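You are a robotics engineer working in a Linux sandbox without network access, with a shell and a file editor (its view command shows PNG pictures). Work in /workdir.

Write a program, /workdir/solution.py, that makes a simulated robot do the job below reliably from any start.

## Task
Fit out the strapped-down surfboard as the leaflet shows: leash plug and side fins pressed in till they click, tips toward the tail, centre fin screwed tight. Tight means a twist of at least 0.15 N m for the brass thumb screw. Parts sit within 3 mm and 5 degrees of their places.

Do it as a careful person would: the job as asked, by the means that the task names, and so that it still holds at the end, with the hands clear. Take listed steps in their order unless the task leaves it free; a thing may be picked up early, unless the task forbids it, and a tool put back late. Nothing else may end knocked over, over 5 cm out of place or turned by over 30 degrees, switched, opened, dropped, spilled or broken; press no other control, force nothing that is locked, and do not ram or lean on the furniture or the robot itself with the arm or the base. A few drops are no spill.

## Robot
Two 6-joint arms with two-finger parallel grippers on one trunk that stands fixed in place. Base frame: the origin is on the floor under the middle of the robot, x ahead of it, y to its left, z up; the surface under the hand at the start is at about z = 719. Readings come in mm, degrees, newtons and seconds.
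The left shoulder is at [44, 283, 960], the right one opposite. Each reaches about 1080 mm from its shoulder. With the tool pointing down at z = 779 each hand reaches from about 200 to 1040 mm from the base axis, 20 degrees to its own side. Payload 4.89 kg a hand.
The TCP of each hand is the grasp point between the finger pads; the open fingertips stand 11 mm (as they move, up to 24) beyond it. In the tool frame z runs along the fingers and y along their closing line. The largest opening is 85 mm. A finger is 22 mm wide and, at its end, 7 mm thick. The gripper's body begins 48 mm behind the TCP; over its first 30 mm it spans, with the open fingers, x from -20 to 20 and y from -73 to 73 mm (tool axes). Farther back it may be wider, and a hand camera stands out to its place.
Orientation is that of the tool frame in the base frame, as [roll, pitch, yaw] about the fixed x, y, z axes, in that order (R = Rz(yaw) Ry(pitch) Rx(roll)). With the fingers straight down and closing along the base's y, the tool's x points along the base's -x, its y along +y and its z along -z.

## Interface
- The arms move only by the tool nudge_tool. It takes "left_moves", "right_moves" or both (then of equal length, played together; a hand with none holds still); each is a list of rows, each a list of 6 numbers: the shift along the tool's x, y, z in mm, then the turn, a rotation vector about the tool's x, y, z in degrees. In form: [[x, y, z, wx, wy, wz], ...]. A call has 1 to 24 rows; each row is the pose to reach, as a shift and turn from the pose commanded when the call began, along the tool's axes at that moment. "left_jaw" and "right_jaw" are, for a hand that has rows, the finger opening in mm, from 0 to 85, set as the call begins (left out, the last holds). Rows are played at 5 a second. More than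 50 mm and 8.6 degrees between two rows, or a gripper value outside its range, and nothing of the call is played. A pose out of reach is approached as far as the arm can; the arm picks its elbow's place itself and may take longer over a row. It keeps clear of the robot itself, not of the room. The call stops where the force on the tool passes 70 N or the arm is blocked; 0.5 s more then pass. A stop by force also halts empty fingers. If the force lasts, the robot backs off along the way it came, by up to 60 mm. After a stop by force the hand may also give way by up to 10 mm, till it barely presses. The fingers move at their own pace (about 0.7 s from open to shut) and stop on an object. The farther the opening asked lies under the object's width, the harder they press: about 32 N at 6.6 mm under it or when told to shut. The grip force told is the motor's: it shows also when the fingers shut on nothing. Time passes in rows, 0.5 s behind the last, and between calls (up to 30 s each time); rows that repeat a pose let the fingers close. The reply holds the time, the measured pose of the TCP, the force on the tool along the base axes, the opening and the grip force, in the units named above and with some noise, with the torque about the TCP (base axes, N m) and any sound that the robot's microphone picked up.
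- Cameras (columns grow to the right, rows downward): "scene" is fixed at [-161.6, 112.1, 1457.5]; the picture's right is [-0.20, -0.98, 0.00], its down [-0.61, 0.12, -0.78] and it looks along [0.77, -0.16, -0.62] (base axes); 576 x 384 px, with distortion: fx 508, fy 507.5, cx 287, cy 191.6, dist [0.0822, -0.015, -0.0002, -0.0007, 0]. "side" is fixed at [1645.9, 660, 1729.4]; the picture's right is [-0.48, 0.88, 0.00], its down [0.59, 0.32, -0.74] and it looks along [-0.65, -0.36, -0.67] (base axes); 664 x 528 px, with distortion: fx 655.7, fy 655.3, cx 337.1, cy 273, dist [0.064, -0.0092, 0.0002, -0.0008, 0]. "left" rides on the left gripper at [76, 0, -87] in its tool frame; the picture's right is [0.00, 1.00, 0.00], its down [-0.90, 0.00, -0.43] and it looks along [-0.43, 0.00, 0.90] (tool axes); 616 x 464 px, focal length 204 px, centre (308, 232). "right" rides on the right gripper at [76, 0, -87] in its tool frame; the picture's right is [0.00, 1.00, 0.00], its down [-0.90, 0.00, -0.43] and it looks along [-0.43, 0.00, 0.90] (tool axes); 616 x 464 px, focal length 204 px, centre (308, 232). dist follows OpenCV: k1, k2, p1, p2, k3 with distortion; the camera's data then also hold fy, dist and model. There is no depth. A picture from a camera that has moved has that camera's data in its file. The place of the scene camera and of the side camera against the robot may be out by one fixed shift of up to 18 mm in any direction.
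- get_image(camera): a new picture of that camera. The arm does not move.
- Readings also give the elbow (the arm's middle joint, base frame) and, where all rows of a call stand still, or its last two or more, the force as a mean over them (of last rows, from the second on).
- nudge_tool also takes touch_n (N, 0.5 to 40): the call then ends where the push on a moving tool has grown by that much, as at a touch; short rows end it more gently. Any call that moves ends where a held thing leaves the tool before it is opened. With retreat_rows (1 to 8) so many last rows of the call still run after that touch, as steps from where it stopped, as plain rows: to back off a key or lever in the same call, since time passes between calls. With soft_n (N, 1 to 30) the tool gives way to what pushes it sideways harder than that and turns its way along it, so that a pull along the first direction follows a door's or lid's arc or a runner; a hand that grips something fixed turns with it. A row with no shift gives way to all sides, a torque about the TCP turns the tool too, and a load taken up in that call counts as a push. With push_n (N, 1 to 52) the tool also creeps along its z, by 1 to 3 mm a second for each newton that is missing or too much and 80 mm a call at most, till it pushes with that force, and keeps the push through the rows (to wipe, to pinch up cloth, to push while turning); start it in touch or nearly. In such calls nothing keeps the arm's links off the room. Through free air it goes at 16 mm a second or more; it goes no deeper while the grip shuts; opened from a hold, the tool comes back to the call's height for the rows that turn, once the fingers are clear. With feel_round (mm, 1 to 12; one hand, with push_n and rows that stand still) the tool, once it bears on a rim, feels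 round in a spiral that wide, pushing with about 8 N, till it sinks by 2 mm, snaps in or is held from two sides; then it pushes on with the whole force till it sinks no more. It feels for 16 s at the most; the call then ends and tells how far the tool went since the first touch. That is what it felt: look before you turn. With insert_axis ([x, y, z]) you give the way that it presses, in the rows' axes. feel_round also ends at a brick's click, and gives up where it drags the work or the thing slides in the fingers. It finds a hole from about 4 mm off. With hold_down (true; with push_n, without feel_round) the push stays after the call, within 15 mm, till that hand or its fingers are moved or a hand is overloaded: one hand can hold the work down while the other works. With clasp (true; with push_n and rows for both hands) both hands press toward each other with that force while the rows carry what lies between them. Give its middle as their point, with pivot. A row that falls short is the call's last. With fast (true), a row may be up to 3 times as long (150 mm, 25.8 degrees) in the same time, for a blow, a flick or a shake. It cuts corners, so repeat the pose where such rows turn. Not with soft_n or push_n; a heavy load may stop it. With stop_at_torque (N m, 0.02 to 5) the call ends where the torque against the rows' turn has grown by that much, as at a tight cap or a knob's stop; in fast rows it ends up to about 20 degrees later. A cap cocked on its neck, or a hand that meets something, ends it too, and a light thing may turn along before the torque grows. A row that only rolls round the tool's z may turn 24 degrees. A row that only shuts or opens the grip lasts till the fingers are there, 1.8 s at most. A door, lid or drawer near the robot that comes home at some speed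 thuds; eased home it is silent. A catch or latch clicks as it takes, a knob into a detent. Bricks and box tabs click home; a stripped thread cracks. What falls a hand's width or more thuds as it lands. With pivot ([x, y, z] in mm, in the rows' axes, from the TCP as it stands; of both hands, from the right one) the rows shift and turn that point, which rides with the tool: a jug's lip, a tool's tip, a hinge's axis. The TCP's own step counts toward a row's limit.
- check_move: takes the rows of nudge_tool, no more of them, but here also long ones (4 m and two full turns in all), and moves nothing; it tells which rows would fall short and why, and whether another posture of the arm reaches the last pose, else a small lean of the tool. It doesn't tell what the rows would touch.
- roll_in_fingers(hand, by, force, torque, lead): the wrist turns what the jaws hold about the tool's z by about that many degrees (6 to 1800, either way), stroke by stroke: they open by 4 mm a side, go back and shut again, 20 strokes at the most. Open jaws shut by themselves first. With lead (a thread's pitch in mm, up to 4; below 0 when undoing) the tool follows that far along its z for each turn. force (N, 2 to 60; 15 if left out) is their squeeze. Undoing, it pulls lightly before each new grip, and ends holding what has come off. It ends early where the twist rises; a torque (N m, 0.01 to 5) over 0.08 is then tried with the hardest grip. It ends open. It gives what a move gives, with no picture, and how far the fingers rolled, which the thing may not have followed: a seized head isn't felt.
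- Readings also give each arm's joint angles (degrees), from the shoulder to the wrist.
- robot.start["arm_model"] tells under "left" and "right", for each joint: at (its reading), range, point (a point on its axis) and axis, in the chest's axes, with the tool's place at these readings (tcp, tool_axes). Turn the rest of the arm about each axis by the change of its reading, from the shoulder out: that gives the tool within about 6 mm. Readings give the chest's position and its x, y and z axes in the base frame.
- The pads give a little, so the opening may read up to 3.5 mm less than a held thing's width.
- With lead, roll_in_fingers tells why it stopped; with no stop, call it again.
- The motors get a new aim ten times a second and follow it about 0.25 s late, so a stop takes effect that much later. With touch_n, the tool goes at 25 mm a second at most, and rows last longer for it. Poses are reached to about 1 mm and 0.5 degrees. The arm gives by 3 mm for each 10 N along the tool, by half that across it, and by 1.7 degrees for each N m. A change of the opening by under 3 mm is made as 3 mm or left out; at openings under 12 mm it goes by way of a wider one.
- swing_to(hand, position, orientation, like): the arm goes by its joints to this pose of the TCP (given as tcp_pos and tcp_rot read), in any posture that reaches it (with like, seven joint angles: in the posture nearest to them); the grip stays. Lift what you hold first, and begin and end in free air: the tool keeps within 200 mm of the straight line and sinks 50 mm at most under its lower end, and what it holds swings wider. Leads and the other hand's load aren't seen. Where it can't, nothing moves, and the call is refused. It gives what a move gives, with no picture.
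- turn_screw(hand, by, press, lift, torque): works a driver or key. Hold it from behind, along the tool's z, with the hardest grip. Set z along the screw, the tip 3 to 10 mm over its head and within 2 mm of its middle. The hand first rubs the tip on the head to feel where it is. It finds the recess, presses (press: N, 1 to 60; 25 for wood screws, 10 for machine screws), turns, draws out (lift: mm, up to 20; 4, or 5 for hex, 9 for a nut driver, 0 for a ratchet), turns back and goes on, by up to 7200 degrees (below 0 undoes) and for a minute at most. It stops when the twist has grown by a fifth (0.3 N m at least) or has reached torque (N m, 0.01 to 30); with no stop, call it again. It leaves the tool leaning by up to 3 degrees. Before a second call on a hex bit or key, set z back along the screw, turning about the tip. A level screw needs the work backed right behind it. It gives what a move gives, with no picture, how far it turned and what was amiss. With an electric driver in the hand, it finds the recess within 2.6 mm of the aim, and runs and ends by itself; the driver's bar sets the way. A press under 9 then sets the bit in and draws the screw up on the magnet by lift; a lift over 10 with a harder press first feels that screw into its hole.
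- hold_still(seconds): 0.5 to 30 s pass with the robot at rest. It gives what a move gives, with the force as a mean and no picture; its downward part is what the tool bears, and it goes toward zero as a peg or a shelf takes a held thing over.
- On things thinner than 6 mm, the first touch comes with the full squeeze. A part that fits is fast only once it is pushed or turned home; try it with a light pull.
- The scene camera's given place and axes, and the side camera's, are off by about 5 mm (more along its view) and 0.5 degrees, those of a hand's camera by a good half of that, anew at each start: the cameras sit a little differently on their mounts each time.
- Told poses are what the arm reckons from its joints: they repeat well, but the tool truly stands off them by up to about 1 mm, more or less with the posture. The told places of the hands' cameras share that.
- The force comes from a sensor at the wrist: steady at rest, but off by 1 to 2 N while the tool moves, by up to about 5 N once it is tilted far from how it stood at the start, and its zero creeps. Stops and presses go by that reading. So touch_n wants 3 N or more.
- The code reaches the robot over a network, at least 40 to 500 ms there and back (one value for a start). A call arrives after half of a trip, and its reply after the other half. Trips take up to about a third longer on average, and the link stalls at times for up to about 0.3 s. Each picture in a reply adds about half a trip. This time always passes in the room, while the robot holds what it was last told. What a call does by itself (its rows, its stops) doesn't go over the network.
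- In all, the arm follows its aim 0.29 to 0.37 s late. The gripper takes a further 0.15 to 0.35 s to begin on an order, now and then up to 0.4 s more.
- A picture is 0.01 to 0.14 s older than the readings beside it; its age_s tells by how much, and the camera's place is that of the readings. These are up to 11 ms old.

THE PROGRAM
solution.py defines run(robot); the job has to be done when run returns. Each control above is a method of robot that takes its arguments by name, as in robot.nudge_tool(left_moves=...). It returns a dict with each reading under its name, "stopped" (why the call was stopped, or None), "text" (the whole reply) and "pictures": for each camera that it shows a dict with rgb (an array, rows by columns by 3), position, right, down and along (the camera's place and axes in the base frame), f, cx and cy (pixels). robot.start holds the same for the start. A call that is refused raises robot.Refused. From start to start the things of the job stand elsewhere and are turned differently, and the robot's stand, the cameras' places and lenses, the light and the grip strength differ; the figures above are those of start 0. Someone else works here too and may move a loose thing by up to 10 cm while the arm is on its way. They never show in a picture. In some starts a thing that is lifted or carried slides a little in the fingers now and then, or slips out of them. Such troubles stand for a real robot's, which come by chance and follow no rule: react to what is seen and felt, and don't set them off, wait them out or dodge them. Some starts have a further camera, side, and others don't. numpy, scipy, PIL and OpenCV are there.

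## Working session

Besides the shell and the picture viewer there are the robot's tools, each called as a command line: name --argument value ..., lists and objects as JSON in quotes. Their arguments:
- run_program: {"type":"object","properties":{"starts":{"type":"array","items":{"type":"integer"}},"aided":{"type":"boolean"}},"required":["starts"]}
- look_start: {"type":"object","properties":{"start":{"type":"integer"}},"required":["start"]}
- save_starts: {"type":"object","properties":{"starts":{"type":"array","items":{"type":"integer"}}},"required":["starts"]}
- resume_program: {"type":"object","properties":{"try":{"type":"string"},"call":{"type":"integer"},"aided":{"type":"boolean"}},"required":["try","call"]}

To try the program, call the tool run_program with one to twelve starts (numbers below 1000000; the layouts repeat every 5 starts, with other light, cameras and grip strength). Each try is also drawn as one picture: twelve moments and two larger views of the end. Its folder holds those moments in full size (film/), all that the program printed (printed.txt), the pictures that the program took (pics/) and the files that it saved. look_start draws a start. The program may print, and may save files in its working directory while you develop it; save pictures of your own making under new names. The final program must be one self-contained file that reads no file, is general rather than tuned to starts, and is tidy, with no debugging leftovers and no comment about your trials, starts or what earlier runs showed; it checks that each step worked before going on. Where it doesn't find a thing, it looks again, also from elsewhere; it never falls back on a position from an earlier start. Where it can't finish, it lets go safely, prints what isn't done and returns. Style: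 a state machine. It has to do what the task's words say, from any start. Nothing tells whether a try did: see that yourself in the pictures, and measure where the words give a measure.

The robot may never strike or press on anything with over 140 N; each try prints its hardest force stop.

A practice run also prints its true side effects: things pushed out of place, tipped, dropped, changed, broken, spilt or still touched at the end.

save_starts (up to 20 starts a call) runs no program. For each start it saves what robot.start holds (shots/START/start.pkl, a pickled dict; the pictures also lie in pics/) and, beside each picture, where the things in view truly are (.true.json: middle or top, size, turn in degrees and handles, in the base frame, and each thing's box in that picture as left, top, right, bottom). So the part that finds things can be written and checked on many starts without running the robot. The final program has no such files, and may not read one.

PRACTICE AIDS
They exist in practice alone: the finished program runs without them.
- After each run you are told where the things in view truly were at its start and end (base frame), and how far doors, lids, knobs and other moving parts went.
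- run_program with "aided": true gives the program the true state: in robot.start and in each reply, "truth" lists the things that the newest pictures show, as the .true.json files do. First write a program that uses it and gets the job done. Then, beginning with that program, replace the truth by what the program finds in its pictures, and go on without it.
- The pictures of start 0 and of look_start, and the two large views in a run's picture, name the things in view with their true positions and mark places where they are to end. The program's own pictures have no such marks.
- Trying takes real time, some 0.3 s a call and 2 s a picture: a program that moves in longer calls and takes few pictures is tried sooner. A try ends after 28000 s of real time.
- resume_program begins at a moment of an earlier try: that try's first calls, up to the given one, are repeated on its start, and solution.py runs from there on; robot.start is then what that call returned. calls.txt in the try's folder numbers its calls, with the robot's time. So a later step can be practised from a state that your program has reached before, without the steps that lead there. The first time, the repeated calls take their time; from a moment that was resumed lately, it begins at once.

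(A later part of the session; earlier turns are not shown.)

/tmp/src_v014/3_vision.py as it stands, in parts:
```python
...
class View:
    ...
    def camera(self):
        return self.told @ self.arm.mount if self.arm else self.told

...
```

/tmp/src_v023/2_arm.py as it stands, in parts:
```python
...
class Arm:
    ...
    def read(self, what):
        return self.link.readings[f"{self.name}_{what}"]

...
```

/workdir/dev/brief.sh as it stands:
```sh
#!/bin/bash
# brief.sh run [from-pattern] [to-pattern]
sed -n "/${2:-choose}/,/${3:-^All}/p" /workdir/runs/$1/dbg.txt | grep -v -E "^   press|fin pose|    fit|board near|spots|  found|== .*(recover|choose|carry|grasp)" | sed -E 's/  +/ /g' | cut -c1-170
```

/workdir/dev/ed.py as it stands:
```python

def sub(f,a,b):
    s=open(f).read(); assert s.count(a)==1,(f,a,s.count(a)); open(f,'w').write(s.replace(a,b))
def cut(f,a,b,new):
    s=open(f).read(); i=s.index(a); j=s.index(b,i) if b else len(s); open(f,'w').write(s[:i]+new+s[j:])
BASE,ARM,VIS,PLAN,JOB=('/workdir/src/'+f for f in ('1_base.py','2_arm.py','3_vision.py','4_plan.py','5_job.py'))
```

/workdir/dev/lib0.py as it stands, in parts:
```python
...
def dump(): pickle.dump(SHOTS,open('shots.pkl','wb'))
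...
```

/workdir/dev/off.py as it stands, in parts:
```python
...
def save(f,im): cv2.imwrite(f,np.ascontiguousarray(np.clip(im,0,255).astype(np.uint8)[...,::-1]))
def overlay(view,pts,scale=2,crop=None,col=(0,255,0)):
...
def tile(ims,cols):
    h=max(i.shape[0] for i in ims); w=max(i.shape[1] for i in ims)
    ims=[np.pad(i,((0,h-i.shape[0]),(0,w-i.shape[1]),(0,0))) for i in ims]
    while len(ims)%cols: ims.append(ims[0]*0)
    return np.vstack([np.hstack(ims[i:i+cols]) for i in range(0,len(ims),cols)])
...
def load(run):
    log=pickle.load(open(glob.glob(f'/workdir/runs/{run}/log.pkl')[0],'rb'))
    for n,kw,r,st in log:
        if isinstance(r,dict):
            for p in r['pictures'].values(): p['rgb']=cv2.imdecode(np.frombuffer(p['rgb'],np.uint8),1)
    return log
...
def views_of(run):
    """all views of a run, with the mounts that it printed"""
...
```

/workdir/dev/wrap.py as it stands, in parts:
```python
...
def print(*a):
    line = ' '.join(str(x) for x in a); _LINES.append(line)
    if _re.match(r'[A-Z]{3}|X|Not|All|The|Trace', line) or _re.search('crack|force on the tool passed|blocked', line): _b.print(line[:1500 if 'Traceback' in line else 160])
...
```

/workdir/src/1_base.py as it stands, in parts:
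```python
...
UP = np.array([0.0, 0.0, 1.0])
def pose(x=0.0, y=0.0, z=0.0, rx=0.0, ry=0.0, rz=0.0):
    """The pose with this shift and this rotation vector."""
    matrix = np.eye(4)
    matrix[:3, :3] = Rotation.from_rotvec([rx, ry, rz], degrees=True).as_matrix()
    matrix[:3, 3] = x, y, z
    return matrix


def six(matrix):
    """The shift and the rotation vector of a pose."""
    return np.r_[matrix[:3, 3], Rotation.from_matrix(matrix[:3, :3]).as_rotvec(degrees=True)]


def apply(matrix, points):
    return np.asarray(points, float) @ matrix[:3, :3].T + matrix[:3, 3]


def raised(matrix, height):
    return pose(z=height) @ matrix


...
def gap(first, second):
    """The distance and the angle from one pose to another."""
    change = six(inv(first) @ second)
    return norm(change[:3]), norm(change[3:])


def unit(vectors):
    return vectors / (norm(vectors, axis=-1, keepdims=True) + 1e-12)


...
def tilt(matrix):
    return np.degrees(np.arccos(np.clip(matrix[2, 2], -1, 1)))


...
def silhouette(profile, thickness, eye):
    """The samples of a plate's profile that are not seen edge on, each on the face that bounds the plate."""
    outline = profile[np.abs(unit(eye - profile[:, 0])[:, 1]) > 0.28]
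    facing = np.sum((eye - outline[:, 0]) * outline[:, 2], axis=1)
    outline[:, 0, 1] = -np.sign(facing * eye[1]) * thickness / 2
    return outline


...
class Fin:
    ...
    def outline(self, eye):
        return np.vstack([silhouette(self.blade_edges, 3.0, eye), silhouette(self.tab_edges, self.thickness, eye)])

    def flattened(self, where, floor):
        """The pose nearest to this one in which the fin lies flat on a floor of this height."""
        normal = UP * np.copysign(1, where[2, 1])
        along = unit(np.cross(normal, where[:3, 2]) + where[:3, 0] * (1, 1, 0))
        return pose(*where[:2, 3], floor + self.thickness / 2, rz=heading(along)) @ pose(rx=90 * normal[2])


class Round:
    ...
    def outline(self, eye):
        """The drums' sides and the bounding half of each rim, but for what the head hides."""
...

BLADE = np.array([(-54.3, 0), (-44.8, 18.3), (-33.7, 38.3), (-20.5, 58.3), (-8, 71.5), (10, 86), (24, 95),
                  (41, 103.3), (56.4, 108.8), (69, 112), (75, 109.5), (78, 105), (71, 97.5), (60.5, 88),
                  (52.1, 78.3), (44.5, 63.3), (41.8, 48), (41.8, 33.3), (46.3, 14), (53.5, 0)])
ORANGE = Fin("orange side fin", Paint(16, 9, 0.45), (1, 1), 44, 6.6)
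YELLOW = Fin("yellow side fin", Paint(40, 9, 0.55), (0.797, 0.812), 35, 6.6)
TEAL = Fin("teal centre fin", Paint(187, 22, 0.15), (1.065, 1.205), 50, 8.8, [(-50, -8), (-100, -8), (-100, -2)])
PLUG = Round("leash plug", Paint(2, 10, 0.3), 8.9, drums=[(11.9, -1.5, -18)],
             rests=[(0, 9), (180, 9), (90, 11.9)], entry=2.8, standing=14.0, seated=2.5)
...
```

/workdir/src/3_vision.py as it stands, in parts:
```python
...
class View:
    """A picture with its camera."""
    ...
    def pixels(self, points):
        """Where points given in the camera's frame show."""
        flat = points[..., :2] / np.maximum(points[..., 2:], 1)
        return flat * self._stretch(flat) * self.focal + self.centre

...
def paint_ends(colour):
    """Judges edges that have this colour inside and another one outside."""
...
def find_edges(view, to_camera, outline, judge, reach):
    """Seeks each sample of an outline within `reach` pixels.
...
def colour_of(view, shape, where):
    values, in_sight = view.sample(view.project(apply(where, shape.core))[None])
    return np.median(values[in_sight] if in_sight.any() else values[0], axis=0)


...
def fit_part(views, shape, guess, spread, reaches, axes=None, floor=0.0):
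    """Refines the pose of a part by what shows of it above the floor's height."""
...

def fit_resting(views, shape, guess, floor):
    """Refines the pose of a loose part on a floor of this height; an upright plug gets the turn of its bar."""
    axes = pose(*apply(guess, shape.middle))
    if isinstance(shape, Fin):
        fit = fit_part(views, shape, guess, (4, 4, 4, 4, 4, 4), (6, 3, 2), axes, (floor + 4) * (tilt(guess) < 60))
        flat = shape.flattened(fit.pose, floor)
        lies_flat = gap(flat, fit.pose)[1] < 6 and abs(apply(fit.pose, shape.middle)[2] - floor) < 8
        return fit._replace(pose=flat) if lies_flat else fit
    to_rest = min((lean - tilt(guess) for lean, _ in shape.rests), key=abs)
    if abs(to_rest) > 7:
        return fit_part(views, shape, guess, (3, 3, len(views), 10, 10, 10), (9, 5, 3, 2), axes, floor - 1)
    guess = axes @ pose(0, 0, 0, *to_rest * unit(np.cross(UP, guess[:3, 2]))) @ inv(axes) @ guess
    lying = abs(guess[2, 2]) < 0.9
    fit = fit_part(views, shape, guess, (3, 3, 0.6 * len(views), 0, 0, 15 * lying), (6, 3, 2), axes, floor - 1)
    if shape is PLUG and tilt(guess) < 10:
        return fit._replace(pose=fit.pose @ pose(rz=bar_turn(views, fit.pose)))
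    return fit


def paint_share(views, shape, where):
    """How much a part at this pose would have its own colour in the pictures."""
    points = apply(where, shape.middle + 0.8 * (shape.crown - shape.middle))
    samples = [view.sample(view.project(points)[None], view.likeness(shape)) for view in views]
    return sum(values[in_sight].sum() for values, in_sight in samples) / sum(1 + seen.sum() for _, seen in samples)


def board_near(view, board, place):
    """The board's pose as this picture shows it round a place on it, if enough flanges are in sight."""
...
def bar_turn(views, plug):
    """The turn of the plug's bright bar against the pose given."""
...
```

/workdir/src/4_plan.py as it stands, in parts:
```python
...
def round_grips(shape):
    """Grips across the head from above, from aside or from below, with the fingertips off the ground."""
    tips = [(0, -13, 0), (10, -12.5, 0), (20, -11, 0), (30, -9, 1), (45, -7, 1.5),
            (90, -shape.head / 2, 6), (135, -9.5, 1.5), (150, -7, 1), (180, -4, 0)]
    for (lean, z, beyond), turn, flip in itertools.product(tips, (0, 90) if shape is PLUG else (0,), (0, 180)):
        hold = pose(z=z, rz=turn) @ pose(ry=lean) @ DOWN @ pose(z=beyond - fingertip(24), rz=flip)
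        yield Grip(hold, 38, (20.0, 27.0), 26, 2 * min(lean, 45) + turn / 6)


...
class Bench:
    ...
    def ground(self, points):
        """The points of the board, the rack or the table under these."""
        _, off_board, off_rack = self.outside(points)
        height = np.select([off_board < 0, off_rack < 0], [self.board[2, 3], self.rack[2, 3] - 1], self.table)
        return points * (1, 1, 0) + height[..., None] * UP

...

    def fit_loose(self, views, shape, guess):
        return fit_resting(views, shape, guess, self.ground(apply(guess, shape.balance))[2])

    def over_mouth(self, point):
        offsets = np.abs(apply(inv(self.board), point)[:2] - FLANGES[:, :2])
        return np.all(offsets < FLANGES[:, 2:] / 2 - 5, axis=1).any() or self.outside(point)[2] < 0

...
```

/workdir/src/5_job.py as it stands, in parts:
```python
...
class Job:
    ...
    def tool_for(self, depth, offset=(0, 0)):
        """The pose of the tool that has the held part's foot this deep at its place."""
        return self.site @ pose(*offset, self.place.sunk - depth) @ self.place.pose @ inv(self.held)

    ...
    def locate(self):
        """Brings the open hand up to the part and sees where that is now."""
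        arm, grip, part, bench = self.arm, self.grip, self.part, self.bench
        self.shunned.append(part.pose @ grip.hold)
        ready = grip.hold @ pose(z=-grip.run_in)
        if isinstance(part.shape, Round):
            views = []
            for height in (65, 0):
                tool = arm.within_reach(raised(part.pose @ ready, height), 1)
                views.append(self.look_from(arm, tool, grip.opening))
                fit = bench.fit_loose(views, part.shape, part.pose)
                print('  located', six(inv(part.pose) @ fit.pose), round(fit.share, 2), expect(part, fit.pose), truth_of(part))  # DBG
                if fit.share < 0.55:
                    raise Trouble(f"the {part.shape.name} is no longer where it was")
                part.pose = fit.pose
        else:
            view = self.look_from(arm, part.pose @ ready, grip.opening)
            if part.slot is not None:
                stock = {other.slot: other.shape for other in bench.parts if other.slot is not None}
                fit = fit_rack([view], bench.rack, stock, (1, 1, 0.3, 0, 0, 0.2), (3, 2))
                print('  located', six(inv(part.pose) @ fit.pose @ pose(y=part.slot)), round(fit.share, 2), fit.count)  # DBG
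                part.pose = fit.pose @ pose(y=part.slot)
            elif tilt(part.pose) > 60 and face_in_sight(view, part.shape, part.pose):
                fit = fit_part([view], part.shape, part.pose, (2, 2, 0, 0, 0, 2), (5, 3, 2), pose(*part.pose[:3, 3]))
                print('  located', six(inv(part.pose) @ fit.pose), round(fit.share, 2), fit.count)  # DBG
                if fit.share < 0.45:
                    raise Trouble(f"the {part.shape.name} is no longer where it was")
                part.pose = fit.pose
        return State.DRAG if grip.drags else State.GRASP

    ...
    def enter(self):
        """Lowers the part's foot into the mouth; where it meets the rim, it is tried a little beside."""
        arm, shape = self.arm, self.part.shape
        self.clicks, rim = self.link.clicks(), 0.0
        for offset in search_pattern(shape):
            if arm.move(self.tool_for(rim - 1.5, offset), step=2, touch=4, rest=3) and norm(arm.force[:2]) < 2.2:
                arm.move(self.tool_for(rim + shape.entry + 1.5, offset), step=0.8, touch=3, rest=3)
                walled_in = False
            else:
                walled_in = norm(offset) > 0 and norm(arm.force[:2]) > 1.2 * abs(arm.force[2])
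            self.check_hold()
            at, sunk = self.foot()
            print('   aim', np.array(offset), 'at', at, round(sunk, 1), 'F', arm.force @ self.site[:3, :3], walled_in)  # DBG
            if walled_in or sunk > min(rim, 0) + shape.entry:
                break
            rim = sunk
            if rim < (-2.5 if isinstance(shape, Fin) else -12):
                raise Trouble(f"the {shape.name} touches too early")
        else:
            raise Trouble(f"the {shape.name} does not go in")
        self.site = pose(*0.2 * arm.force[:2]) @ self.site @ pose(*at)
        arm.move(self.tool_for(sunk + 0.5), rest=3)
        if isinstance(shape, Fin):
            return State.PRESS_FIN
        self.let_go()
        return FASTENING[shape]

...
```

```bash
cd /workdir && cat > /tmp/e.py <<'E'
exec(open('/workdir/dev/ed.py').read())
cut(VIS,"def fit_resting(","def paint_share(",'''def fit_loose_fin(views, fin, guess, floor):
    """Refines the pose of a fin that stands, leans or lies on a floor of this height."""
    axes = pose(*apply(guess, fin.middle))
    fit = fit_part(views, fin, guess, (4, 4, 4, 4, 4, 4), (6, 3, 2), axes, (floor + 4) * (tilt(guess) < 60))
    flat = fin.flattened(fit.pose, floor)
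    lies_flat = gap(flat, fit.pose)[1] < 6 and abs(apply(fit.pose, fin.middle)[2] - floor) < 8
    return fit._replace(pose=flat) if lies_flat else fit


def fit_loose_round(views, shape, guess, floor, height_known=False):
    """Refines the pose of the plug or screw on a floor of this height; an upright plug gets the turn of its bar."""
    axes, rise = pose(*apply(guess, shape.middle)), 0.1 if height_known else 2
    lean, height = min(shape.rests, key=lambda rest: abs(rest[0] - tilt(guess)))
    if abs(lean - tilt(guess)) > 7:
        return fit_part(views, shape, guess, (3, 3, rise, 10, 10, 10), (9, 5, 3, 2), axes, floor - 1)
    guess = axes @ pose(0, 0, 0, *(lean - tilt(guess)) * unit(np.cross(UP, guess[:3, 2]))) @ inv(axes) @ guess
    fit = fit_part(views, shape, guess, (3, 3, rise, 0, 0, 15 * bool(lean % 180)), (6, 3, 2), axes, floor - 1)
    hovers = apply(fit.pose, shape.middle)[2] - floor - height
    where = raised(fit.pose, -hovers * (abs(hovers) < 2))
    return fit._replace(pose=where @ pose(rz=bar_turn(views, where) if shape is PLUG and lean == 0 else 0))


''')
cut(PLAN,"    def fit_loose(","    def over_mouth(",'''    def fit_loose(self, views, shape, guess, **options):
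        fit = fit_loose_fin if isinstance(shape, Fin) else fit_loose_round
        return fit(views, shape, guess, self.ground(apply(guess, shape.balance))[2], **options)

''')
sub(JOB,"fit = bench.fit_loose(views, part.shape, part.pose)","fit = bench.fit_loose(views, part.shape, part.pose, height_known=True)")
sub(JOB,"sunk > min(rim, 0) + shape.entry","sunk > min(rim, rim / 2) + shape.entry")
sub(JOB,"self.tool_for(rim + shape.entry + 1.5, offset)","self.tool_for(rim + shape.entry + 2.5, offset)")
sub(PLAN,"""    for (lean, z, beyond), turn, flip in itertools.product(tips, (0, 90) if shape is PLUG else (0,), (0, 180)):
""","""    for (lean, z, beyond), turn, flip in itertools.product(tips, range(0, 180, 30 if shape is PLUG else 180), (0, 180)):
""")
E
python3 /tmp/e.py
cat > dev/t_shape.py <<'E'
exec(open('/workdir/dev/off.py').read())
import re,io,contextlib
D=[]
for f in sorted(glob.glob('runs/0*/dbg.txt')):
    run=f.split('/')[1]; L=open(f).read().split('\n')
    if not any('sits' in l and 'fin' in l for l in L): continue
    V,boards,log=views_of(run); n=0
    for l in L:
        m=re.match(r'== #(\d+) .* inspect',l)
        if m: n=int(m[1])
        m=re.match(r'[a-z ]+ (left|right) cost.* (True|False) to \[(.*?)\] (True|False)',l)
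        if m: to=[float(x) for x in m[3].split()]; good=m[2]==m[4]=='True'
        m=re.match(r'  sits (.*? fin) \[(.*?)\] ([\d.]+) (\d+)',l)
        if m and float(m[3])>0.55 and good and float(m[2].split()[2])<4.2:
            v=V[min(k for k in V if k>n)]; fin=[s for s in (TEAL,ORANGE,YELLOW) if s.name==m[1]][0]
            where=pose(to[0],to[1],0.5)
            with contextlib.redirect_stdout(io.StringIO()): home=board_near(v,boards[v.name],where)@where
            v.arm=None; D.append((run,fin.name,v.__dict__,home,m[2]))
pickle.dump(D,open('/tmp/seated.pkl','wb')); print(len(D))
E
python3 dev/t_shape.py; cat > /tmp/b.py <<'E'
exec(open('/workdir/dev/off.py').read())
D=pickle.load(open('/tmp/seated.pkl','rb')); ims=[]
seen=set()
for run,name,d,home,txt in D[::-1]:
    v=View.__new__(View); v.__dict__=d; fin=[s for s in (TEAL,ORANGE,YELLOW) if s.name==name][0]
    if (run,name) in seen or not (run=='025_start0' or (run=='023_start2' and fin is ORANGE)): continue
    seen.add((run,name)); print(run,name,txt)
    o=fin.outline(apply(inv(home),v.camera[:3,3])); ims.append(overlay(v,apply(home,o[:,0]),4,80))
save('/tmp/a.png',tile(ims,2))
E
python3 /tmp/b.py
```

```text
53
025_start0 teal centre fin  0.07 -0.09  3.21  0.03  1.73  0.  
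023_start2 orange side fin  0.61 -0.02  1.52  0.11  0.42 -0.  
```

View /tmp/a.png

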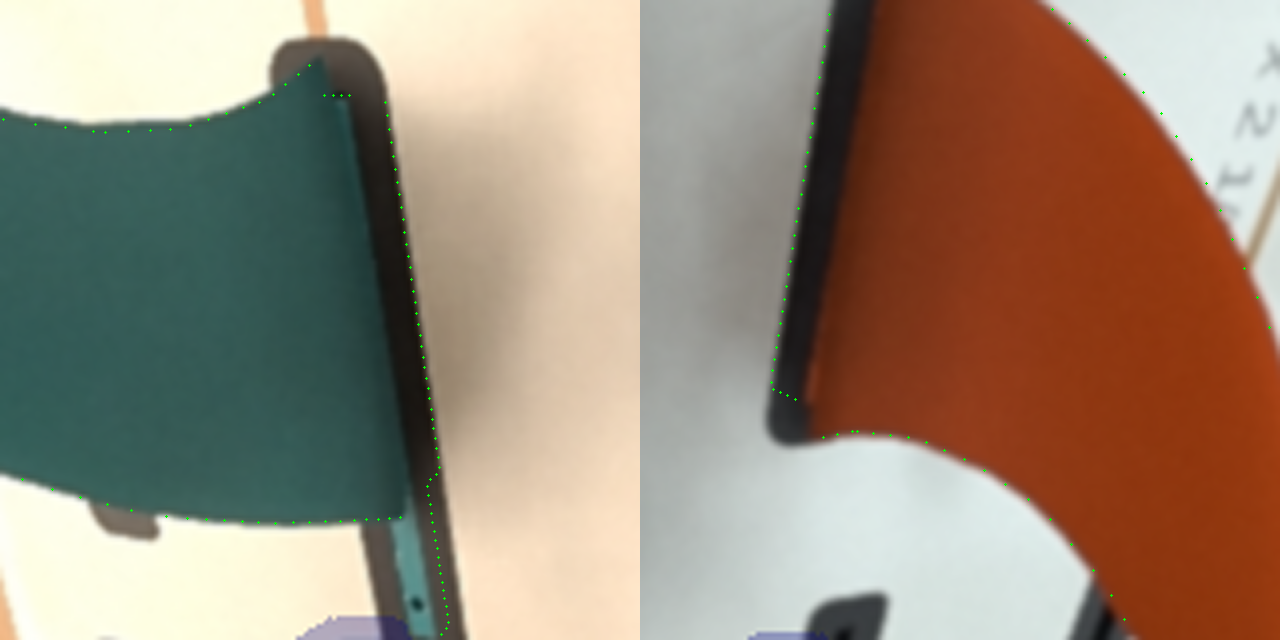

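```bash
cd /workdir && cat > /tmp/b.py <<'E'
exec(open('/workdir/dev/off.py').read())
D=pickle.load(open('/tmp/seated.pkl','rb'))
import matplotlib
E
python3 /tmp/b.py 2>&1 | tail -1; cat > /tmp/b.py <<'E'
exec(open('/workdir/dev/off.py').read())
D=pickle.load(open('/tmp/seated.pkl','rb'))
R={}
seen={}
for run,name,d,home,txt in D:
    v=View.__new__(View); v.__dict__=d; fin=[s for s in (TEAL,ORANGE,YELLOW) if s.name==name][0]
    seen[run,name]=seen.get((run,name),0)+1
    if seen[run,name]>2-(fin is TEAL): continue
    eye=apply(inv(home),v.camera[:3,3]); o=silhouette(fin.blade_edges,3.0,eye); tc=inv(v.camera)@home
    p,px,nm,_=find_edges(v,tc,o,paint_ends(colour_of(v,fin,home)),5)
    for a,b,c in zip(p,px,nm):
        i=np.argmin(norm((fin.blade_edges[:,0]-a)[:,::2],axis=1)); out=fin.blade_edges[i,2]
        p0=v.pixels(apply(tc,a)); g=(v.pixels(apply(tc,a+out))-p0)@c
        R.setdefault(name,{}).setdefault(i,[]).append((b-p0)@c/g)
for fin in (TEAL,ORANGE,YELLOW):
    print(fin.name); r=R[fin.name]
    print(' '.join('(%.0f,%.0f)%+.1f/%.1f'%(*fin.blade_edges[i,0,::2],np.median(r[i]),np.std(r[i])) for i in sorted(r)[::2]))
pickle.dump(R,open('/tmp/res.pkl','wb'))
E
python3 /tmp/b.py
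```

```text
ModuleNotFoundError: No module named 'matplotlib'
teal centre fin
(-57,2)+0.2/0.4 (-53,11)+0.6/0.3 (-49,20)+0.5/0.3 (-44,29)+0.5/0.3 (-39,39)+0.4/0.3 (-35,48)-0.0/0.3 (-30,56)-0.1/0.3 (-25,64)-0.6/0.3 (-20,72)-0.9/0.4 (-14,80)-0.5/0.8 (-7,88)-0.6/0.3 (1,95)-0.1/0.3 (9,102)-0.1/0.5 (16,108)+0.0/0.3 (24,113)-0.3/0.3 (32,118)-0.1/0.4 (41,123)-0.4/0.6 (50,127)-0.5/0.3 (58,130)-0.7/0.3 (67,133)-0.4/0.3 (77,133)+0.4/0.1 (74,116)+0.9/0.4 (66,108)+1.6/0.4 (60,100)+1.5/0.4 (54,92)+1.9/0.5 (50,83)+1.3/0.5 (47,74)+1.4/0.4 (46,65)+0.8/0.4 (45,56)+1.4/0.5 (45,47)+1.3/0.4 (45,38)+1.2/0.3 (47,28)+1.0/0.3 (49,19)+1.6/0.3 (52,11)+2.2/0.3 (56,2)+3.9/0.9
orange side fin
(-53,2)+1.6/0.6 (-48,11)+0.8/0.5 (-44,20)+0.4/0.4 (-39,28)+0.3/0.4 (-35,36)+0.0/0.4 (-30,44)-0.0/0.4 (-24,52)-0.3/0.4 (-19,60)-0.7/0.4 (-13,67)-0.2/0.4 (-6,73)-0.1/0.4 (1,79)+0.4/0.4 (8,85)+0.5/0.4 (17,90)+0.7/0.4 (26,96)+0.4/0.6 (35,100)+0.7/0.6 (44,104)-0.3/0.7 (54,108)-0.8/0.9 (63,110)+0.1/0.9 (72,111)+1.3/0.2 (76,103)-0.6/0.5 (69,96)+0.0/0.5 (62,90)+0.7/0.5 (56,83)+0.7/0.4 (51,76)+0.9/0.5 (46,66)+0.9/0.5 (43,56)+0.4/0.5 (42,46)+1.0/0.5 (42,36)+0.9/0.4 (43,26)+0.5/0.4 (46,16)+1.3/0.4 (50,7)+1.0/0.3
yellow side fin
(-42,2)-0.0/0.9 (-37,12)-0.1/0.4 (-32,21)+0.2/0.4 (-28,29)-0.3/0.5 (-23,37)-0.5/0.5 (-18,45)-1.0/0.5 (-11,53)-0.8/0.6 (-5,60)-0.2/0.7 (3,65)+0.2/0.7 (10,71)+0.0/0.7 (17,76)+0.1/0.7 (26,81)+0.0/0.7 (35,85)-0.0/0.6 (43,88)-0.2/0.5 (52,90)+0.3/0.8 (61,87)+0.1/0.6 (58,81)-0.4/0.8 (50,73)+0.3/0.7 (43,66)+0.8/0.9 (38,57)+0.5/0.7 (35,49)+0.4/0.7 (34,41)+0.4/0.7 (33,30)+0.7/0.6 (35,19)+0.4/0.4 (38,9)+1.7/0.7 (42,2)+3.0/1.1
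```

```bash
cd /workdir && cat > /tmp/b.py <<'E'
exec(open('/workdir/dev/off.py').read())
R=pickle.load(open('/tmp/res.pkl','rb'))
fins=(ORANGE,YELLOW,TEAL); P=[]
for fin in fins:
    r=R[fin.name]; P.append(np.array([(fin.blade_edges[i,0]+np.median(r[i])*fin.blade_edges[i,2])[::2] for i in sorted(r) if len(r[i])>3]))
t=unit(np.gradient(BLADE,axis=0)); N=np.c_[-t[:,1],t[:,0]]; N[0]=(-1,0); N[-1]=(1,0)
def dist(p,B):
    a,b=B[:-1],B[1:]; d=b-a; s=np.clip(np.sum((p[:,None]-a)*d,2)/np.sum(d*d,1),0,1); e=p[:,None]-a-s[...,None]*d; k=norm(e,axis=2).argmin(1); n=unit(np.c_[-d[:,1],d[:,0]])
    return np.sum(e[np.arange(len(p)),k]*n[k],1)
for shear in (0,1):
    def parts(x): return BLADE+x[:20,None]*N,[np.eye(2)]+[np.array([[s[0],0],[s[2]*shear,s[1]]]) for s in (x[20:23],x[23:26])]
    def f(x):
        B,S=parts(x); return np.r_[np.concatenate([dist(p,B@s) for p,s in zip(P,S)]),0.1*x[:20],0.3*np.diff(x[:20]),x[[22,25]]*0.1]
    s=least_squares(f,np.r_[np.zeros(20),.797,.812,0,1.065,1.205,0]); B,S=parts(s.x)
    print(shear,[dist(p,B@m).std().round(2) for p,m in zip(P,S)],s.x[20:].round(4).tolist()); print([tuple(r) for r in B.round(1).tolist()])
E
python3 /tmp/b.py
```

```text
0 [np.float64(0.36), np.float64(0.31), np.float64(0.23)] [0.795, 0.8107, 0.0, 1.0726, 1.2, 0.0]
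[(-54.8, 0.0), (-45.1, 18.4), (-33.7, 38.3), (-19.9, 57.8), (-7.8, 71.3), (9.7, 86.4), (23.8, 95.3), (40.9, 103.4), (56.5, 108.5), (69.0, 112.4), (75.8, 110.5), (77.3, 105.2), (70.9, 97.6), (61.0, 87.5), (53.0, 77.7), (45.2, 63.1), (42.5, 47.9), (42.6, 33.4), (47.5, 14.4), (57.1, 0.0)]
1 [np.float64(0.35), np.float64(0.3), np.float64(0.22)] [0.7926, 0.8129, 0.0045, 1.0705, 1.2023, 0.0042]
[(-54.9, 0.0), (-45.1, 18.5), (-33.8, 38.4), (-20.0, 57.9), (-7.9, 71.4), (9.7, 86.4), (23.8, 95.3), (41.0, 103.4), (56.5, 108.5), (69.0, 112.3), (75.6, 110.2), (77.2, 105.3), (70.9, 97.6), (61.0, 87.5), (52.9, 77.7), (45.1, 63.1), (42.5, 47.9), (42.5, 33.4), (47.5, 14.4), (57.2, 0.0)]
```

```bash
cd /workdir && cat > /tmp/e.py <<'E'
exec(open('/workdir/dev/ed.py').read())
cut(BASE,"BLADE = np.array","ORANGE = Fin","""BLADE = np.array([(-54.8, 0), (-45.1, 18.4), (-33.7, 38.3), (-19.9, 57.8), (-7.8, 71.3), (9.7, 86.4), (23.8, 95.3),
                  (40.9, 103.4), (56.5, 108.5), (69, 112.4), (75.8, 110.5), (77.3, 105.2), (70.9, 97.6), (61, 87.5),
                  (53, 77.7), (45.2, 63.1), (42.5, 47.9), (42.6, 33.4), (47.5, 14.4), (57.1, 0)])
""")
sub(BASE,"(0.797, 0.812)","(0.795, 0.811)")
sub(BASE,"(1.065, 1.205)","(1.073, 1.2)")
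E
python3 /tmp/e.py; cat > /tmp/b.py <<'E'
exec(open('/workdir/dev/off.py').read())
D=pickle.load(open('/tmp/seated.pkl','rb'))
for play in ((2, 0.3, 3, 0.3, 3, 0),(1, 0.3, 3, 0.3, 1.5, 0)):
  S={}
  for run,name,d,home,txt in D:
    v=View.__new__(View); v.__dict__=d; fin=[s for s in (TEAL,ORANGE,YELLOW) if s.name==name][0]
    fit=fit_part([v],fin,home,play,(6,3,2),floor=home[2,3]-0.5); S.setdefault(name,[]).append(np.r_[six(inv(home)@fit.pose),fit.share])
  for k,v in S.items():
    v=np.array(v); print(k,len(v),'mean',v.mean(0),'sd',v.std(0),'z',np.sort(v[:,2])[[0,1,-2,-1]])
E
python3 /tmp/b.py;  f() { dev/brief.sh "$@" | grep -v -E "search|deep|enter|press_fin|inspect|heard|locate$|set_down|changed by as" ; }; f 025_start7 "INJECT centre" "All" | grep -v -E "located" | awk '/aim/{n++; if(n>4) next} !/aim/{n=0} {print}' | cut -c1-200 | head -64
```

```text
teal centre fin 25 mean [-0.02 -0.1   0.37  0.14  0.13  0.    0.94] sd [0.34 0.03 0.9  0.02 0.49 0.   0.05] z [-0.7  -0.65  1.42  1.43]
orange side fin 15 mean [-0.   -0.02  0.49 -0.02  0.04  0.    0.88] sd [0.46 0.1  0.23 0.08 0.16 0.   0.03] z [0.07 0.19 0.82 0.82]
yellow side fin 13 mean [ 0.36  0.03  0.34  0.15 -0.27  0.    0.94] sd [0.29 0.04 0.37 0.18 0.5  0.   0.05] z [-0.15 -0.02  0.89  1.13]
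teal centre fin 25 mean [-0.01 -0.1   0.34  0.14  0.12  0.    0.94] sd [0.33 0.03 0.87 0.02 0.47 0.   0.05] z [-0.71 -0.64  1.33  1.37]
orange side fin 15 mean [ 0.   -0.02  0.49 -0.02  0.03  0.    0.88] sd [0.45 0.11 0.23 0.08 0.17 0.   0.04] z [0.04 0.19 0.75 0.82]
yellow side fin 13 mean [ 0.34  0.02  0.35  0.14 -0.25  0.    0.94] sd [0.27 0.04 0.36 0.17 0.47 0.   0.05] z [-0.16  0.01  0.89  1.11]
INJECT centre fin [191. -15. 58.]
CARRY: the teal centre fin is not in the fingers
Found teal centre fin 0.82 268 [231. 17. -71.] E[ 830.9 -351.6 745.3] y-157.4 t77.0 f727.9 T[ 831 -351 745] y-157 t77 f724
centre fin right cost 1035 slot None grip [ -89.85 -21.16 -5. -5.45 124.72 -124.72] False to [ -83.02 -82.54 4.4 -40.44 101.98 -101.98] False
 shut 6.9 33.0 [-0.25 -0.15 0.9 ] [ 0.23 0.27 0.41 0.15 -0.14 -0.11]
 expect E[716.9 -70.8 840.1] y124.6 t89.9 f840.0 6.9 T[718 -70 841] y125 t90 f835
Found teal centre fin 0.79 276 [ -54. -129. 4.] E[717. -70. 819.6] y123.8 t90.0 f819.6 T[718 -70 818] y125 t91 f812
centre fin left cost 512 slot None grip [ 20.69 -5.28 78.87 52.11 -23.51 74.42] False to [-113.1 0. 1.2 0. 0. 0. ] True
 shut 67.2 32.7 [-0.5 0.58 0.85] [ 0.13 -0.32 -0.45 -0.21 -0. 0.01]
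 in hand [-0.19 0.25 2.55 0.17 1.67 -0.24] 0.54
 expect E[848.1 -4.1 912.4] y-99.1 t1.6 f836.2 62.7 T[858 -2 904] y-107 t4 f823
 aim [0. 0.] at [-0.91 0.14] -11.5 F [0.76 0.92 1.5 ] False
ENTER: the teal centre fin touches too early
== #232 t=729 show
 shown [ 2.2 7.55 -6.56 3.16 -4.96 -6.75] 0.89 124 3 E[854.3 -1.1 926.9] y-106.0 t5.3 f849.8 T[859 -1 926] y-107 t5 f843
 in hand [-0.29 0.82 -0.11 -0.14 -0.03 0.02] 0.95
 expect E[849.3 -3.3 909.1] y-99.1 t0.5 f834.1 62.7 T[853 -3 908] y-100 t4 f831
 aim [0. 0.] at [-0.09 0.4 ] -0.4 F [ 0.77 -0.08 2.09] False
 aim [ 0. -0.7] at [-0.11 -0.6 ] -1.0 F [1.19 0.49 1.89] False
 aim [0. 0.7] at [-0.34 1.68] 2.1 F [ 0.96 0.66 -0.11] False
 aim [ 0. -1.4] at [-0.05 -0.54] -0.9 F [0.49 1.09 1.49] False
ENTER: the teal centre fin does not go in
== #299 t=890 show
 shown [-1.32 0.08 -0.48 -2.82 -0.64 -1.93] 0.83 153 3 E[855.9 -0.6 933.1] y-100.9 t3.0 f857.8 T[857 -2 932] y-101 t4 f855
 in hand [0.64 0.27 0.36 0.42 0.5 0.3 ] 0.89
 expect E[847.7 -4. 910.1] y-98.7 t0.8 f834.7 61.5 T[849 -4 909] y-99 t1 f834
 aim [0. 0.] at [-0.93 0.68] 6.5 F [ 0.34 -0.33 2.5 ] False
 sits teal centre fin [ 0.84 0.07 0.81 -0.11 1.32 0. ] 0.9 60 left [ -9.78 -138.45 169.68] T[848 -5 875] y-99 t0 f800
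centre fin right cost 212 slot None grip [13.5 0. 87.3 0. -0. 0. ] True to [-113.1 0. 1.2 0. 0. 0. ] True
 shut 6.0 31.8 [-0.14 0.37 -0.08] [-0.39 0.66 -0.18 -0.11 0.08 0.19]
 expect E[848.3 -3.2 909.9] y-98.7 t0.1 f835.2 6.0 T[848 -4 908] y-99 t1 f831
 aim [0. 0.] at [-0.27 0.3 ] 7.1 F [ 0.05 -0.09 0.07] False
 sits teal centre fin [-0.22 0.06 0.96 -0.1 0.89 -0. ] 0.84 58 right [ -16.51 -140.04 171.53] T[849 -4 875] y-99 t0 f800
thumb screw right cost 221 slot None grip [ 4.15 0. 11.02 -15.69 0. -179.32] True to [-201.1 0. 23. 0. 0. -40. ] True
 shut 23.1 33.2 [-0.59 0.1 0.72] [-0.51 -0.01 0.24 0.02 -0.1 0.1 ]
INJECT thumb screw [ 180. -121. -10.]
CARRY: the thumb screw is not in the fingers
Found thumb screw 0.79 164 [144. -81. -78.] E[ 717.5 -257.1 737.4] y110.4 t90.0 f725.7 T[ 718 -257 737] y-70 t90 f723
thumb screw right cost 314 slot None grip [ 15.82 0. 8.82 -68.88 0. -166.3 ] True to [-201.1 0. 23. -0. -0. -100. ] True
 shut 23.1 32.5 [-0.32 0.15 1.08] [ 0.56 0.23 0.3 -0.06 0.06 0.04]
 expect E[859.8 74.8 849.7] y161.0 t0.1 f835.0 23.1 T[861 74 850] y-121 t0 f834
 hole [-0.26 1.82 0. 0. 0. 0. ] 1.0 24
 aim [0. 0.] at [-0.32 0.15] -0.6 F [0.24 0.68 1.31] False
 aim [-0.55 0.95] at [-0.62 1.42] -0.7 F [0.33 0.08 1.41] False
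 aim [-0.55 -0.95] at [-0.62 -0.5 ] -0.7 F [0.01 0.84 0.91] False
 aim [0.55 0.95] at [1.1 2.1] -0.8 F [-0.47 0.67 1.21] False
ENTER: the thumb screw does not go in
== #474 t=1376 show
 shown [-0.46 -0. -1.42 0. 0.17 -0. ] 0.69 66 3 E[871.6 67.9 873.6] y161.0 t0.2 f858.8 T[872 68 875] y-122 t1 f859
 expect E[860.9 74.8 849.6] y161.0 t0.2 f834.8 22.8 T[861 75 851] y-122 t1 f835
 hole [-0.34 1.72 0. 0. 0. 0. ] 1.0 24
 aim [0. 0.] at [ 0.33 -0.71] 5.1 F [-0.07 -0.41 -0.08] False
== #491 t=1423 tighten
 sits thumb screw [ 0.05 -0.16 5.21 0. 0. -0. ] 0.9 56 left [-72.91 2.49 117.65] T[861 74 822] y-124 t0 f807
 roll 720.0 None 36.92240820232962 [-0.43 0.26 -0.01]
 roll 720.0 None 36.42240820232962 [-0.53 -0.86 -0.14]
 roll 720.0 None 34.722408202329575 [ 0.04 -0.26 0.24]
 #501 roll_in_fingers ['stopped: the twist at the wrist rose to the torque asked for']
 roll 8.0 the twist at the wrist rose to the torque asked for 34.722408202329575 [-0.76 -0.17 -0.04]
 sits thumb screw [0.09 0.04 0.39 0. 0. 0. ] 0.89 63 left [ -36.04 -186.21 129.99] T[861 74 818] y-130 t0 f803
== #504 t=1622 finish
All parts are fitted.
```

```bash
cd /workdir && python3 - <<'E'
import glob,re,numpy as np
for f in sorted(glob.glob('runs/0*/dbg.txt')):
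    L=open(f).read().split('\n'); cur=''; rows=[]
    for l in L:
        m=re.match(r'([a-z ]+) (left|right) cost',l)
        if m: cur=m[1]; arm=m[2]
        if cur=='thumb screw':
            m=re.match(r'  board near \[(.*?)\] (.*)',l)
            if m: bn=' '.join(m[1].split()[:3])+' '+m[2]
            m=re.match(r'  hole \[(.*?)\]',l)
            if m: rows.append([f[5:-8],arm[0],'bn',bn,'hole',*m[1].split()[:2],':'])
            m=re.match(r'   aim .* at \[(.*?)\] (-?[\d.]+) F',l)
            if m and rows: rows[-1].append('(%.1f,%.1f)'%tuple(map(float,m[1].split()))+m[2]*(len(rows[-1])<10 or float(m[2])>2))
    for r in rows: print(' '.join(r))
E
```

```text
Traceback (most recent call last):
  File "<stdin>", line 11, in <module>
NameError: name 'bn' is not defined. Did you mean: 'bin'?
```

```bash
cd /workdir && cat > dev/t_screw.py <<'E'
import glob,re,sys,numpy as np
for f in sorted(glob.glob('runs/0*/dbg.txt')):
    if len(sys.argv)>1 and f[5:8]<sys.argv[1]: continue
    L=open(f).read().split('\n'); cur=''; rows=[]; bn=''
    for l in L:
        m=re.match(r'([a-z ]+) (left|right) cost',l)
        if m: cur=m[1]; arm=m[2]
        if cur=='thumb screw':
            m=re.match(r'  board near \[(.*?)\] (.*)',l)
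            if m: bn=' '.join(m[1].split()[:3])+' '+m[2]
            m=re.match(r'  hole \[(.*?)\]',l)
            if m: rows.append([f[5:-8],arm[0],'bn',bn,'hole',*m[1].split()[:2],':'])
            m=re.match(r'   aim .* at \[(.*?)\] (-?[\d.]+) F',l)
            if m and rows: rows[-1].append('(%.1f,%.1f)'%tuple(map(float,m[1].split()))+m[2]*(len(rows[-1])<9 or float(m[2])>1))
    for r in rows: print(' '.join(r))
E
python3 dev/t_screw.py 012
```

```text
012_start14 l bn 0.53 0.06 -0.47 0.8 61 hole 0.03 -0.03 : (-0.1,0.0)-2.1 (-0.2,-0.0) (-0.1,0.1) (-0.3,0.1)2.3 (0.0,-0.0)4.3
012_start15 l bn 0.06 -0.43 -0.53 0.92 71 hole 0.21 0.15 : (-0.5,-0.1)-2.3 (-0.5,-0.3) (-0.3,0.0) (-0.4,0.0)2.7 (-0.5,0.1)3.5 (-0.6,-0.1)5.5
012_start16 l bn 0.32 0.18 -0.22 0.9 75 hole 0.28 -0.04 : (0.0,-0.2)-2.6 (0.2,-0.2) (0.0,-0.2) (0.1,-0.1)2.0 (0.1,-0.1)4.2
012_start17 r bn 0.31 -0.13 -0.03 0.98 44 hole -0. 0. : (-0.1,0.5)-2.1 (-0.1,0.6) (0.1,0.6) (-0.2,0.4)2.8 (-0.1,0.6)4.0
012_start18 r bn 0.19 0.15 -0.5 0.81 65 hole 0.27 -0.12 : (-0.3,0.4)-2.1 (-0.1,0.4) (-0.5,0.3) (-0.3,0.5)2.8 (-0.3,0.2)4.0
012_start19 l bn 0.01 0.54 -0.27 0.94 80 hole 0.32 -0.3 : (-0.5,0.1)-2.4 (-0.4,0.4) (-0.5,0.2) (-0.5,0.3)2.6 (-0.5,0.1)3.9 (-0.5,0.4)4.8
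013_start20 l bn 0.09 -0.38 -0.04 0.9 65 hole 0.44 -0.11 : (-0.2,-0.0)-1.9 (-0.2,0.0) (-0.1,0.1)1.2 (-0.2,-0.2)2.2 (-0.2,-0.1)3.4 (-0.3,-0.3)5.4
013_start21 l bn 0.14 -0.68 -0.26 0.89 74 hole 0.4 0.23 : (0.1,-0.7)-1.9 (-0.1,-0.8) (0.0,-0.6) (0.1,-0.6)2.6 (0.1,-0.7)3.7 (0.2,-0.5)5.8
013_start22 r bn 0.19 0.11 -0.17 0.94 44 hole -0.41 -0.27 : (-0.1,-0.1)-2.1 (-0.3,-0.1) (-0.1,-0.2)1.1 (-0.1,-0.3)2.4 (-0.3,-0.1)4.1
013_start24 l bn 0.2 -1.01 -0.12 0.8 64 hole -0.39 -0.11 : (0.0,-0.4)-1.6 (-0.1,-0.3) (0.2,-0.5) (-0.0,-0.3)2.6 (0.2,-0.6)3.8 (-0.2,-0.1)5.7
013_start25 l bn 0.8 0.56 0.19 0.89 70 hole -0.31 -0.18 : (0.3,0.1)-1.6 (0.4,0.2) (0.1,0.3)1.2 (0.1,0.2)2.5 (0.2,0.2)3.9 (0.1,0.3)5.5
013_start26 l bn 0.35 0.13 0.17 0.83 64 hole -0.39 0.16 : (0.0,0.3)-2.3 (0.1,0.2) (-0.0,0.5) (-0.1,0.3)2.8 (-0.0,0.5)3.8 (0.0,0.3)5.7
013_start27 r bn -0.09 0.13 0.08 0.98 57 hole -0.23 0.03 : (0.0,0.4)-2.0 (-0.1,0.5) (-0.1,0.5)1.2 (0.2,0.5)2.6 (-0.3,0.2)4.4
013_start28 r bn -0.1 -0.14 -0.91 0.95 78 hole 0.41 0.33 : (0.1,-0.4)-2.6 (0.0,-0.4) (0.2,-0.3) (-0.1,-0.3)2.4 (0.1,-0.4)3.5 (0.1,-0.4)5.4
013_start29 l bn 0.46 0.52 -0.32 0.9 75 hole -0.01 -0.16 : (0.3,0.0)-2.3 (-0.0,0.2) (0.1,0.1) (0.1,-0.0)2.2 (-0.1,0.2)3.3 (-0.1,0.1)5.6
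013_start30 l bn 0.08 0.31 -0.23 0.95 79 hole 0.39 0.05 : (0.2,-0.0)-2.4 (0.2,0.1) (0.2,0.1)1.1 (0.1,0.0)2.4 (0.2,0.1)3.6 (0.4,-0.0)5.7
013_start31 l bn 0.08 -1.31 -0.27 0.84 62 hole 0.05 -0.02 : (-0.3,-0.2)-2.6 (-0.1,-0.3) (-0.1,-0.3) (-0.2,-0.2)1.8 (-0.1,-0.1)3.8 (0.0,-0.3)4.9
014_start16 l bn 0.3 -0.57 -0.32 0.79 69 hole 0.11 0.38 : (-0.0,0.3)5.7
014_start16 l bn 0.18 -0.41 -0.36 0.78 71 hole 0.04 0.28 : (-0.3,-0.1)5.6
014_start16 l bn 0.1 -0.39 -0.27 0.81 71 hole 0.08 0.3 : (-0.5,-0.4)5.0
014_start16 l bn 0.37 -0.27 -0.43 0.78 72 hole -0.36 0.35 : (0.3,-0.1)5.4
014_start16 l bn 0.43 -0.65 -0.31 0.79 72 hole -0.47 0.32 : (-0.1,0.4)5.4
014_start16 l bn 0.38 -0.63 -0.28 0.79 72 hole -0.3 -0.09 : (0.1,0.1)5.5
014_start16 l bn 0.32 -0.26 -0.54 0.79 72 hole 0.05 0.08 : (0.3,0.1)5.7
014_start16 l bn 0.3 -0.35 -0.45 0.79 70 hole -0.02 0.05 : (-0.3,0.3)5.1
014_start16 l bn 0.27 -0.45 -0.31 0.79 72 hole 0.01 0.1 : (-0.6,0.2)5.6
014_start16 l bn 0.46 -0.52 -0.34 0.78 76 hole -0.12 0.48 : (-0.3,0.1)5.3
014_start16 l bn 0.43 -0.37 -0.5 0.79 72 hole -0.17 -0.17 : (0.0,-0.3)5.3
014_start16 l bn 0.28 -0.32 -0.26 0.79 70 hole -0.36 -0.13 : (0.2,0.4)5.4
014_start16 l bn 0.31 -0.41 -0.6 0.79 71 hole -0.35 -0.15 : (0.3,0.0)5.6
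014_start16 l bn 0.42 -0.35 -0.47 0.8 72 hole -0.34 0.01 : (0.2,0.6)5.7
014_start28 r bn 0.37 -0.18 -1.18 0.79 71 hole 0.09 0.17 : (0.3,-0.0)5.3
015_start16 l bn 0.02 -0.07 -0.12 0.81 80 hole -0.72 0.55 : (-0.1,0.1)3.9 (-0.1,0.0)3.9
015_start19 l bn 0.16 -0.14 0.29 0.81 80 hole 0.1 0.23 : (-0.1,0.1)5.1
015_start20 l bn 0.16 0.08 -0.23 0.79 77 hole -0.71 0.15 : (0.2,0.3)5.1
015_start25 l bn 0.11 -0.21 0.13 0.81 80 hole -0.27 0.45 : (0.1,0.4)5.4
015_start28 r bn -0.16 -0.45 -0.45 0.81 80 hole -0.24 0.48 : (0.9,-0.1)4.8
015_start31 l bn 0.44 0.02 -0.08 0.8 78 hole -0.17 0.14 : (-0.5,0.1)4.6
024_start0 l bn 0.08 0.28 0.13 0.94 103 hole 0.34 -0.2 : (-0.4,0.2)5.4
024_start0 l bn 0.29 -0.01 -0.09 0.99 88 hole 1.08 -0.6 : (-0.0,0.2)5.2
024_start2 l bn -0.12 -0.07 0.05 0.94 58 hole 0.63 0.24 : (0.1,0.2)5.4
024_start3 l bn 0.02 0.5 -0.39 0.97 60 hole 0.52 0.43 : (0.1,0.2)5.7
024_start4 l bn 0.3 0.35 0.16 0.8 71 hole 0.45 1.05 : (-0.5,0.3)5.9
024_start6 l bn 0.47 0.29 0.03 0.81 78 hole -0.58 0.36 : (0.1,-0.1)5.4
025_start0 l bn 0.45 0.08 0.04 0.97 95 hole 0. -0. : (0.7,-0.3)5.2
025_start3 l bn 0.35 0.05 0.14 0.98 61 hole -0.03 0.36 : (-0.3,0.1)5.5
025_start6 l bn 0.2 0.24 -0.31 0.8 78 hole -0.46 0.13 : (0.3,-0.2)5.2
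025_start7 r bn 0.12 -0.12 -0.18 0.75 78 hole -0.26 1.82 : (-0.3,0.1)-0.6 (-0.6,1.4) (-0.6,-0.5) (1.1,2.1) (0.3,-0.1) (-0.6,1.5) (1.4,1.5) (0.6,4.0) (0.8,0.4) (-1.5,3.2) (-1.7,1.8) (2.4,3.5) (2.2,2.7) (-0.1,5.7) (-0.4,2.1) (1.6,5.8) (1.8,2.6) (-0.8,4.6) (3.4,5.7) (0.2,8.4) (1.9,8.6) (0.5,3.3) (1.7,3.2) (-0.9,8.6) (-0.7,4.7) (3.8,8.9) (3.5,5.4) (-1.1,8.4) (-1.4,6.2) (4.3,8.2) (4.4,7.1) (0.2,10.6) (0.1,5.7) (3.0,11.4) (3.2,6.0) (-1.7,9.4) (4.5,9.3)
025_start7 r bn 0.24 -0.28 0.04 0.81 79 hole -0.34 1.72 : (0.3,-0.7)5.1
```

```bash
cd /workdir && grep -n "== .* enter" runs/025_start7/dbg.txt | tail -2; cat > /tmp/b.py <<'E'
exec(open('/workdir/dev/off.py').read())
log=load('025_start7')
prev=None
for i in range(436,446):
    n,kw,r,st=log[i]
    T=pose(*r['right_tcp_pos'],*Rotation.from_euler('xyz',r['right_tcp_rot'],degrees=True).as_rotvec(degrees=True))
    m=np.array(kw['right_moves'])
    if prev is not None: print(i,len(m),'cmd',T[:3,:3]@m[-1,:3],m[-1,3:],'moved',T[:3,3]-prev[:3,3],r['right_tcp_rot'],str(r['stopped'])[:18 if i>438 else 300])
    prev=T
print(T[:3,2])
E
python3 /tmp/b.py
```

```text
301:== #399 t=1211 enter
384:== #486 t=1408 enter
437 12 cmd [ 0.02 -0.01 -7.  ] [ 0.  0. -0.] moved [ 0.2 -0.3 -1.5] [180.0, 45.1, 161.0] stopped in row 6 (right hand): the force on the tool changed by as much as was asked; the commanded pose now lies on the row's line, as far along as the tool got
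438 6 cmd [3.24 2.27 1.46] [-0.  0. -0.] moved [3.2 2.3 1.6] [180.0, 45.0, 161.0] None
439 12 cmd [ 0.02 -0.01 -7.  ] [ 0.  0. -0.] moved [ 0.   0.4 -1.4] [-180.0, 45.1, 161.0] stopped in row 6 (
440 4 cmd [-0.17 -1.09  1.56] [-0.  0.  0.] moved [ 0.  -1.3  1.5] [-180.0, 45.0, 161.0] None
441 12 cmd [ 0.02 -0.01 -7.  ] [ 0.  0. -0.] moved [-0.1 -0.4 -1.8] [-180.0, 45.1, 161.0] stopped in row 6 (
442 6 cmd [-5.46  1.98  1.44] [0. 0. 0.] moved [-4.9  2.1  1.8] [180.0, 45.0, 161.0] None
443 12 cmd [ 0.02 -0.01 -7.  ] [-0. -0. -0.] moved [-0.1  0.1 -1.6] [180.0, 45.1, 161.0] stopped in row 6 (
444 4 cmd [-0.17 -1.09  1.56] [0. 0. 0.] moved [-0.5 -1.   1.3] [180.0, 45.0, 161.0] None
445 12 cmd [ 0.02 -0.01 -7.  ] [-0.  0. -0.] moved [ 0.2 -0.2 -1. ] [180.0, 45.1, 161.0] stopped in row 6 (
[ 0.67 -0.23 -0.71]
```

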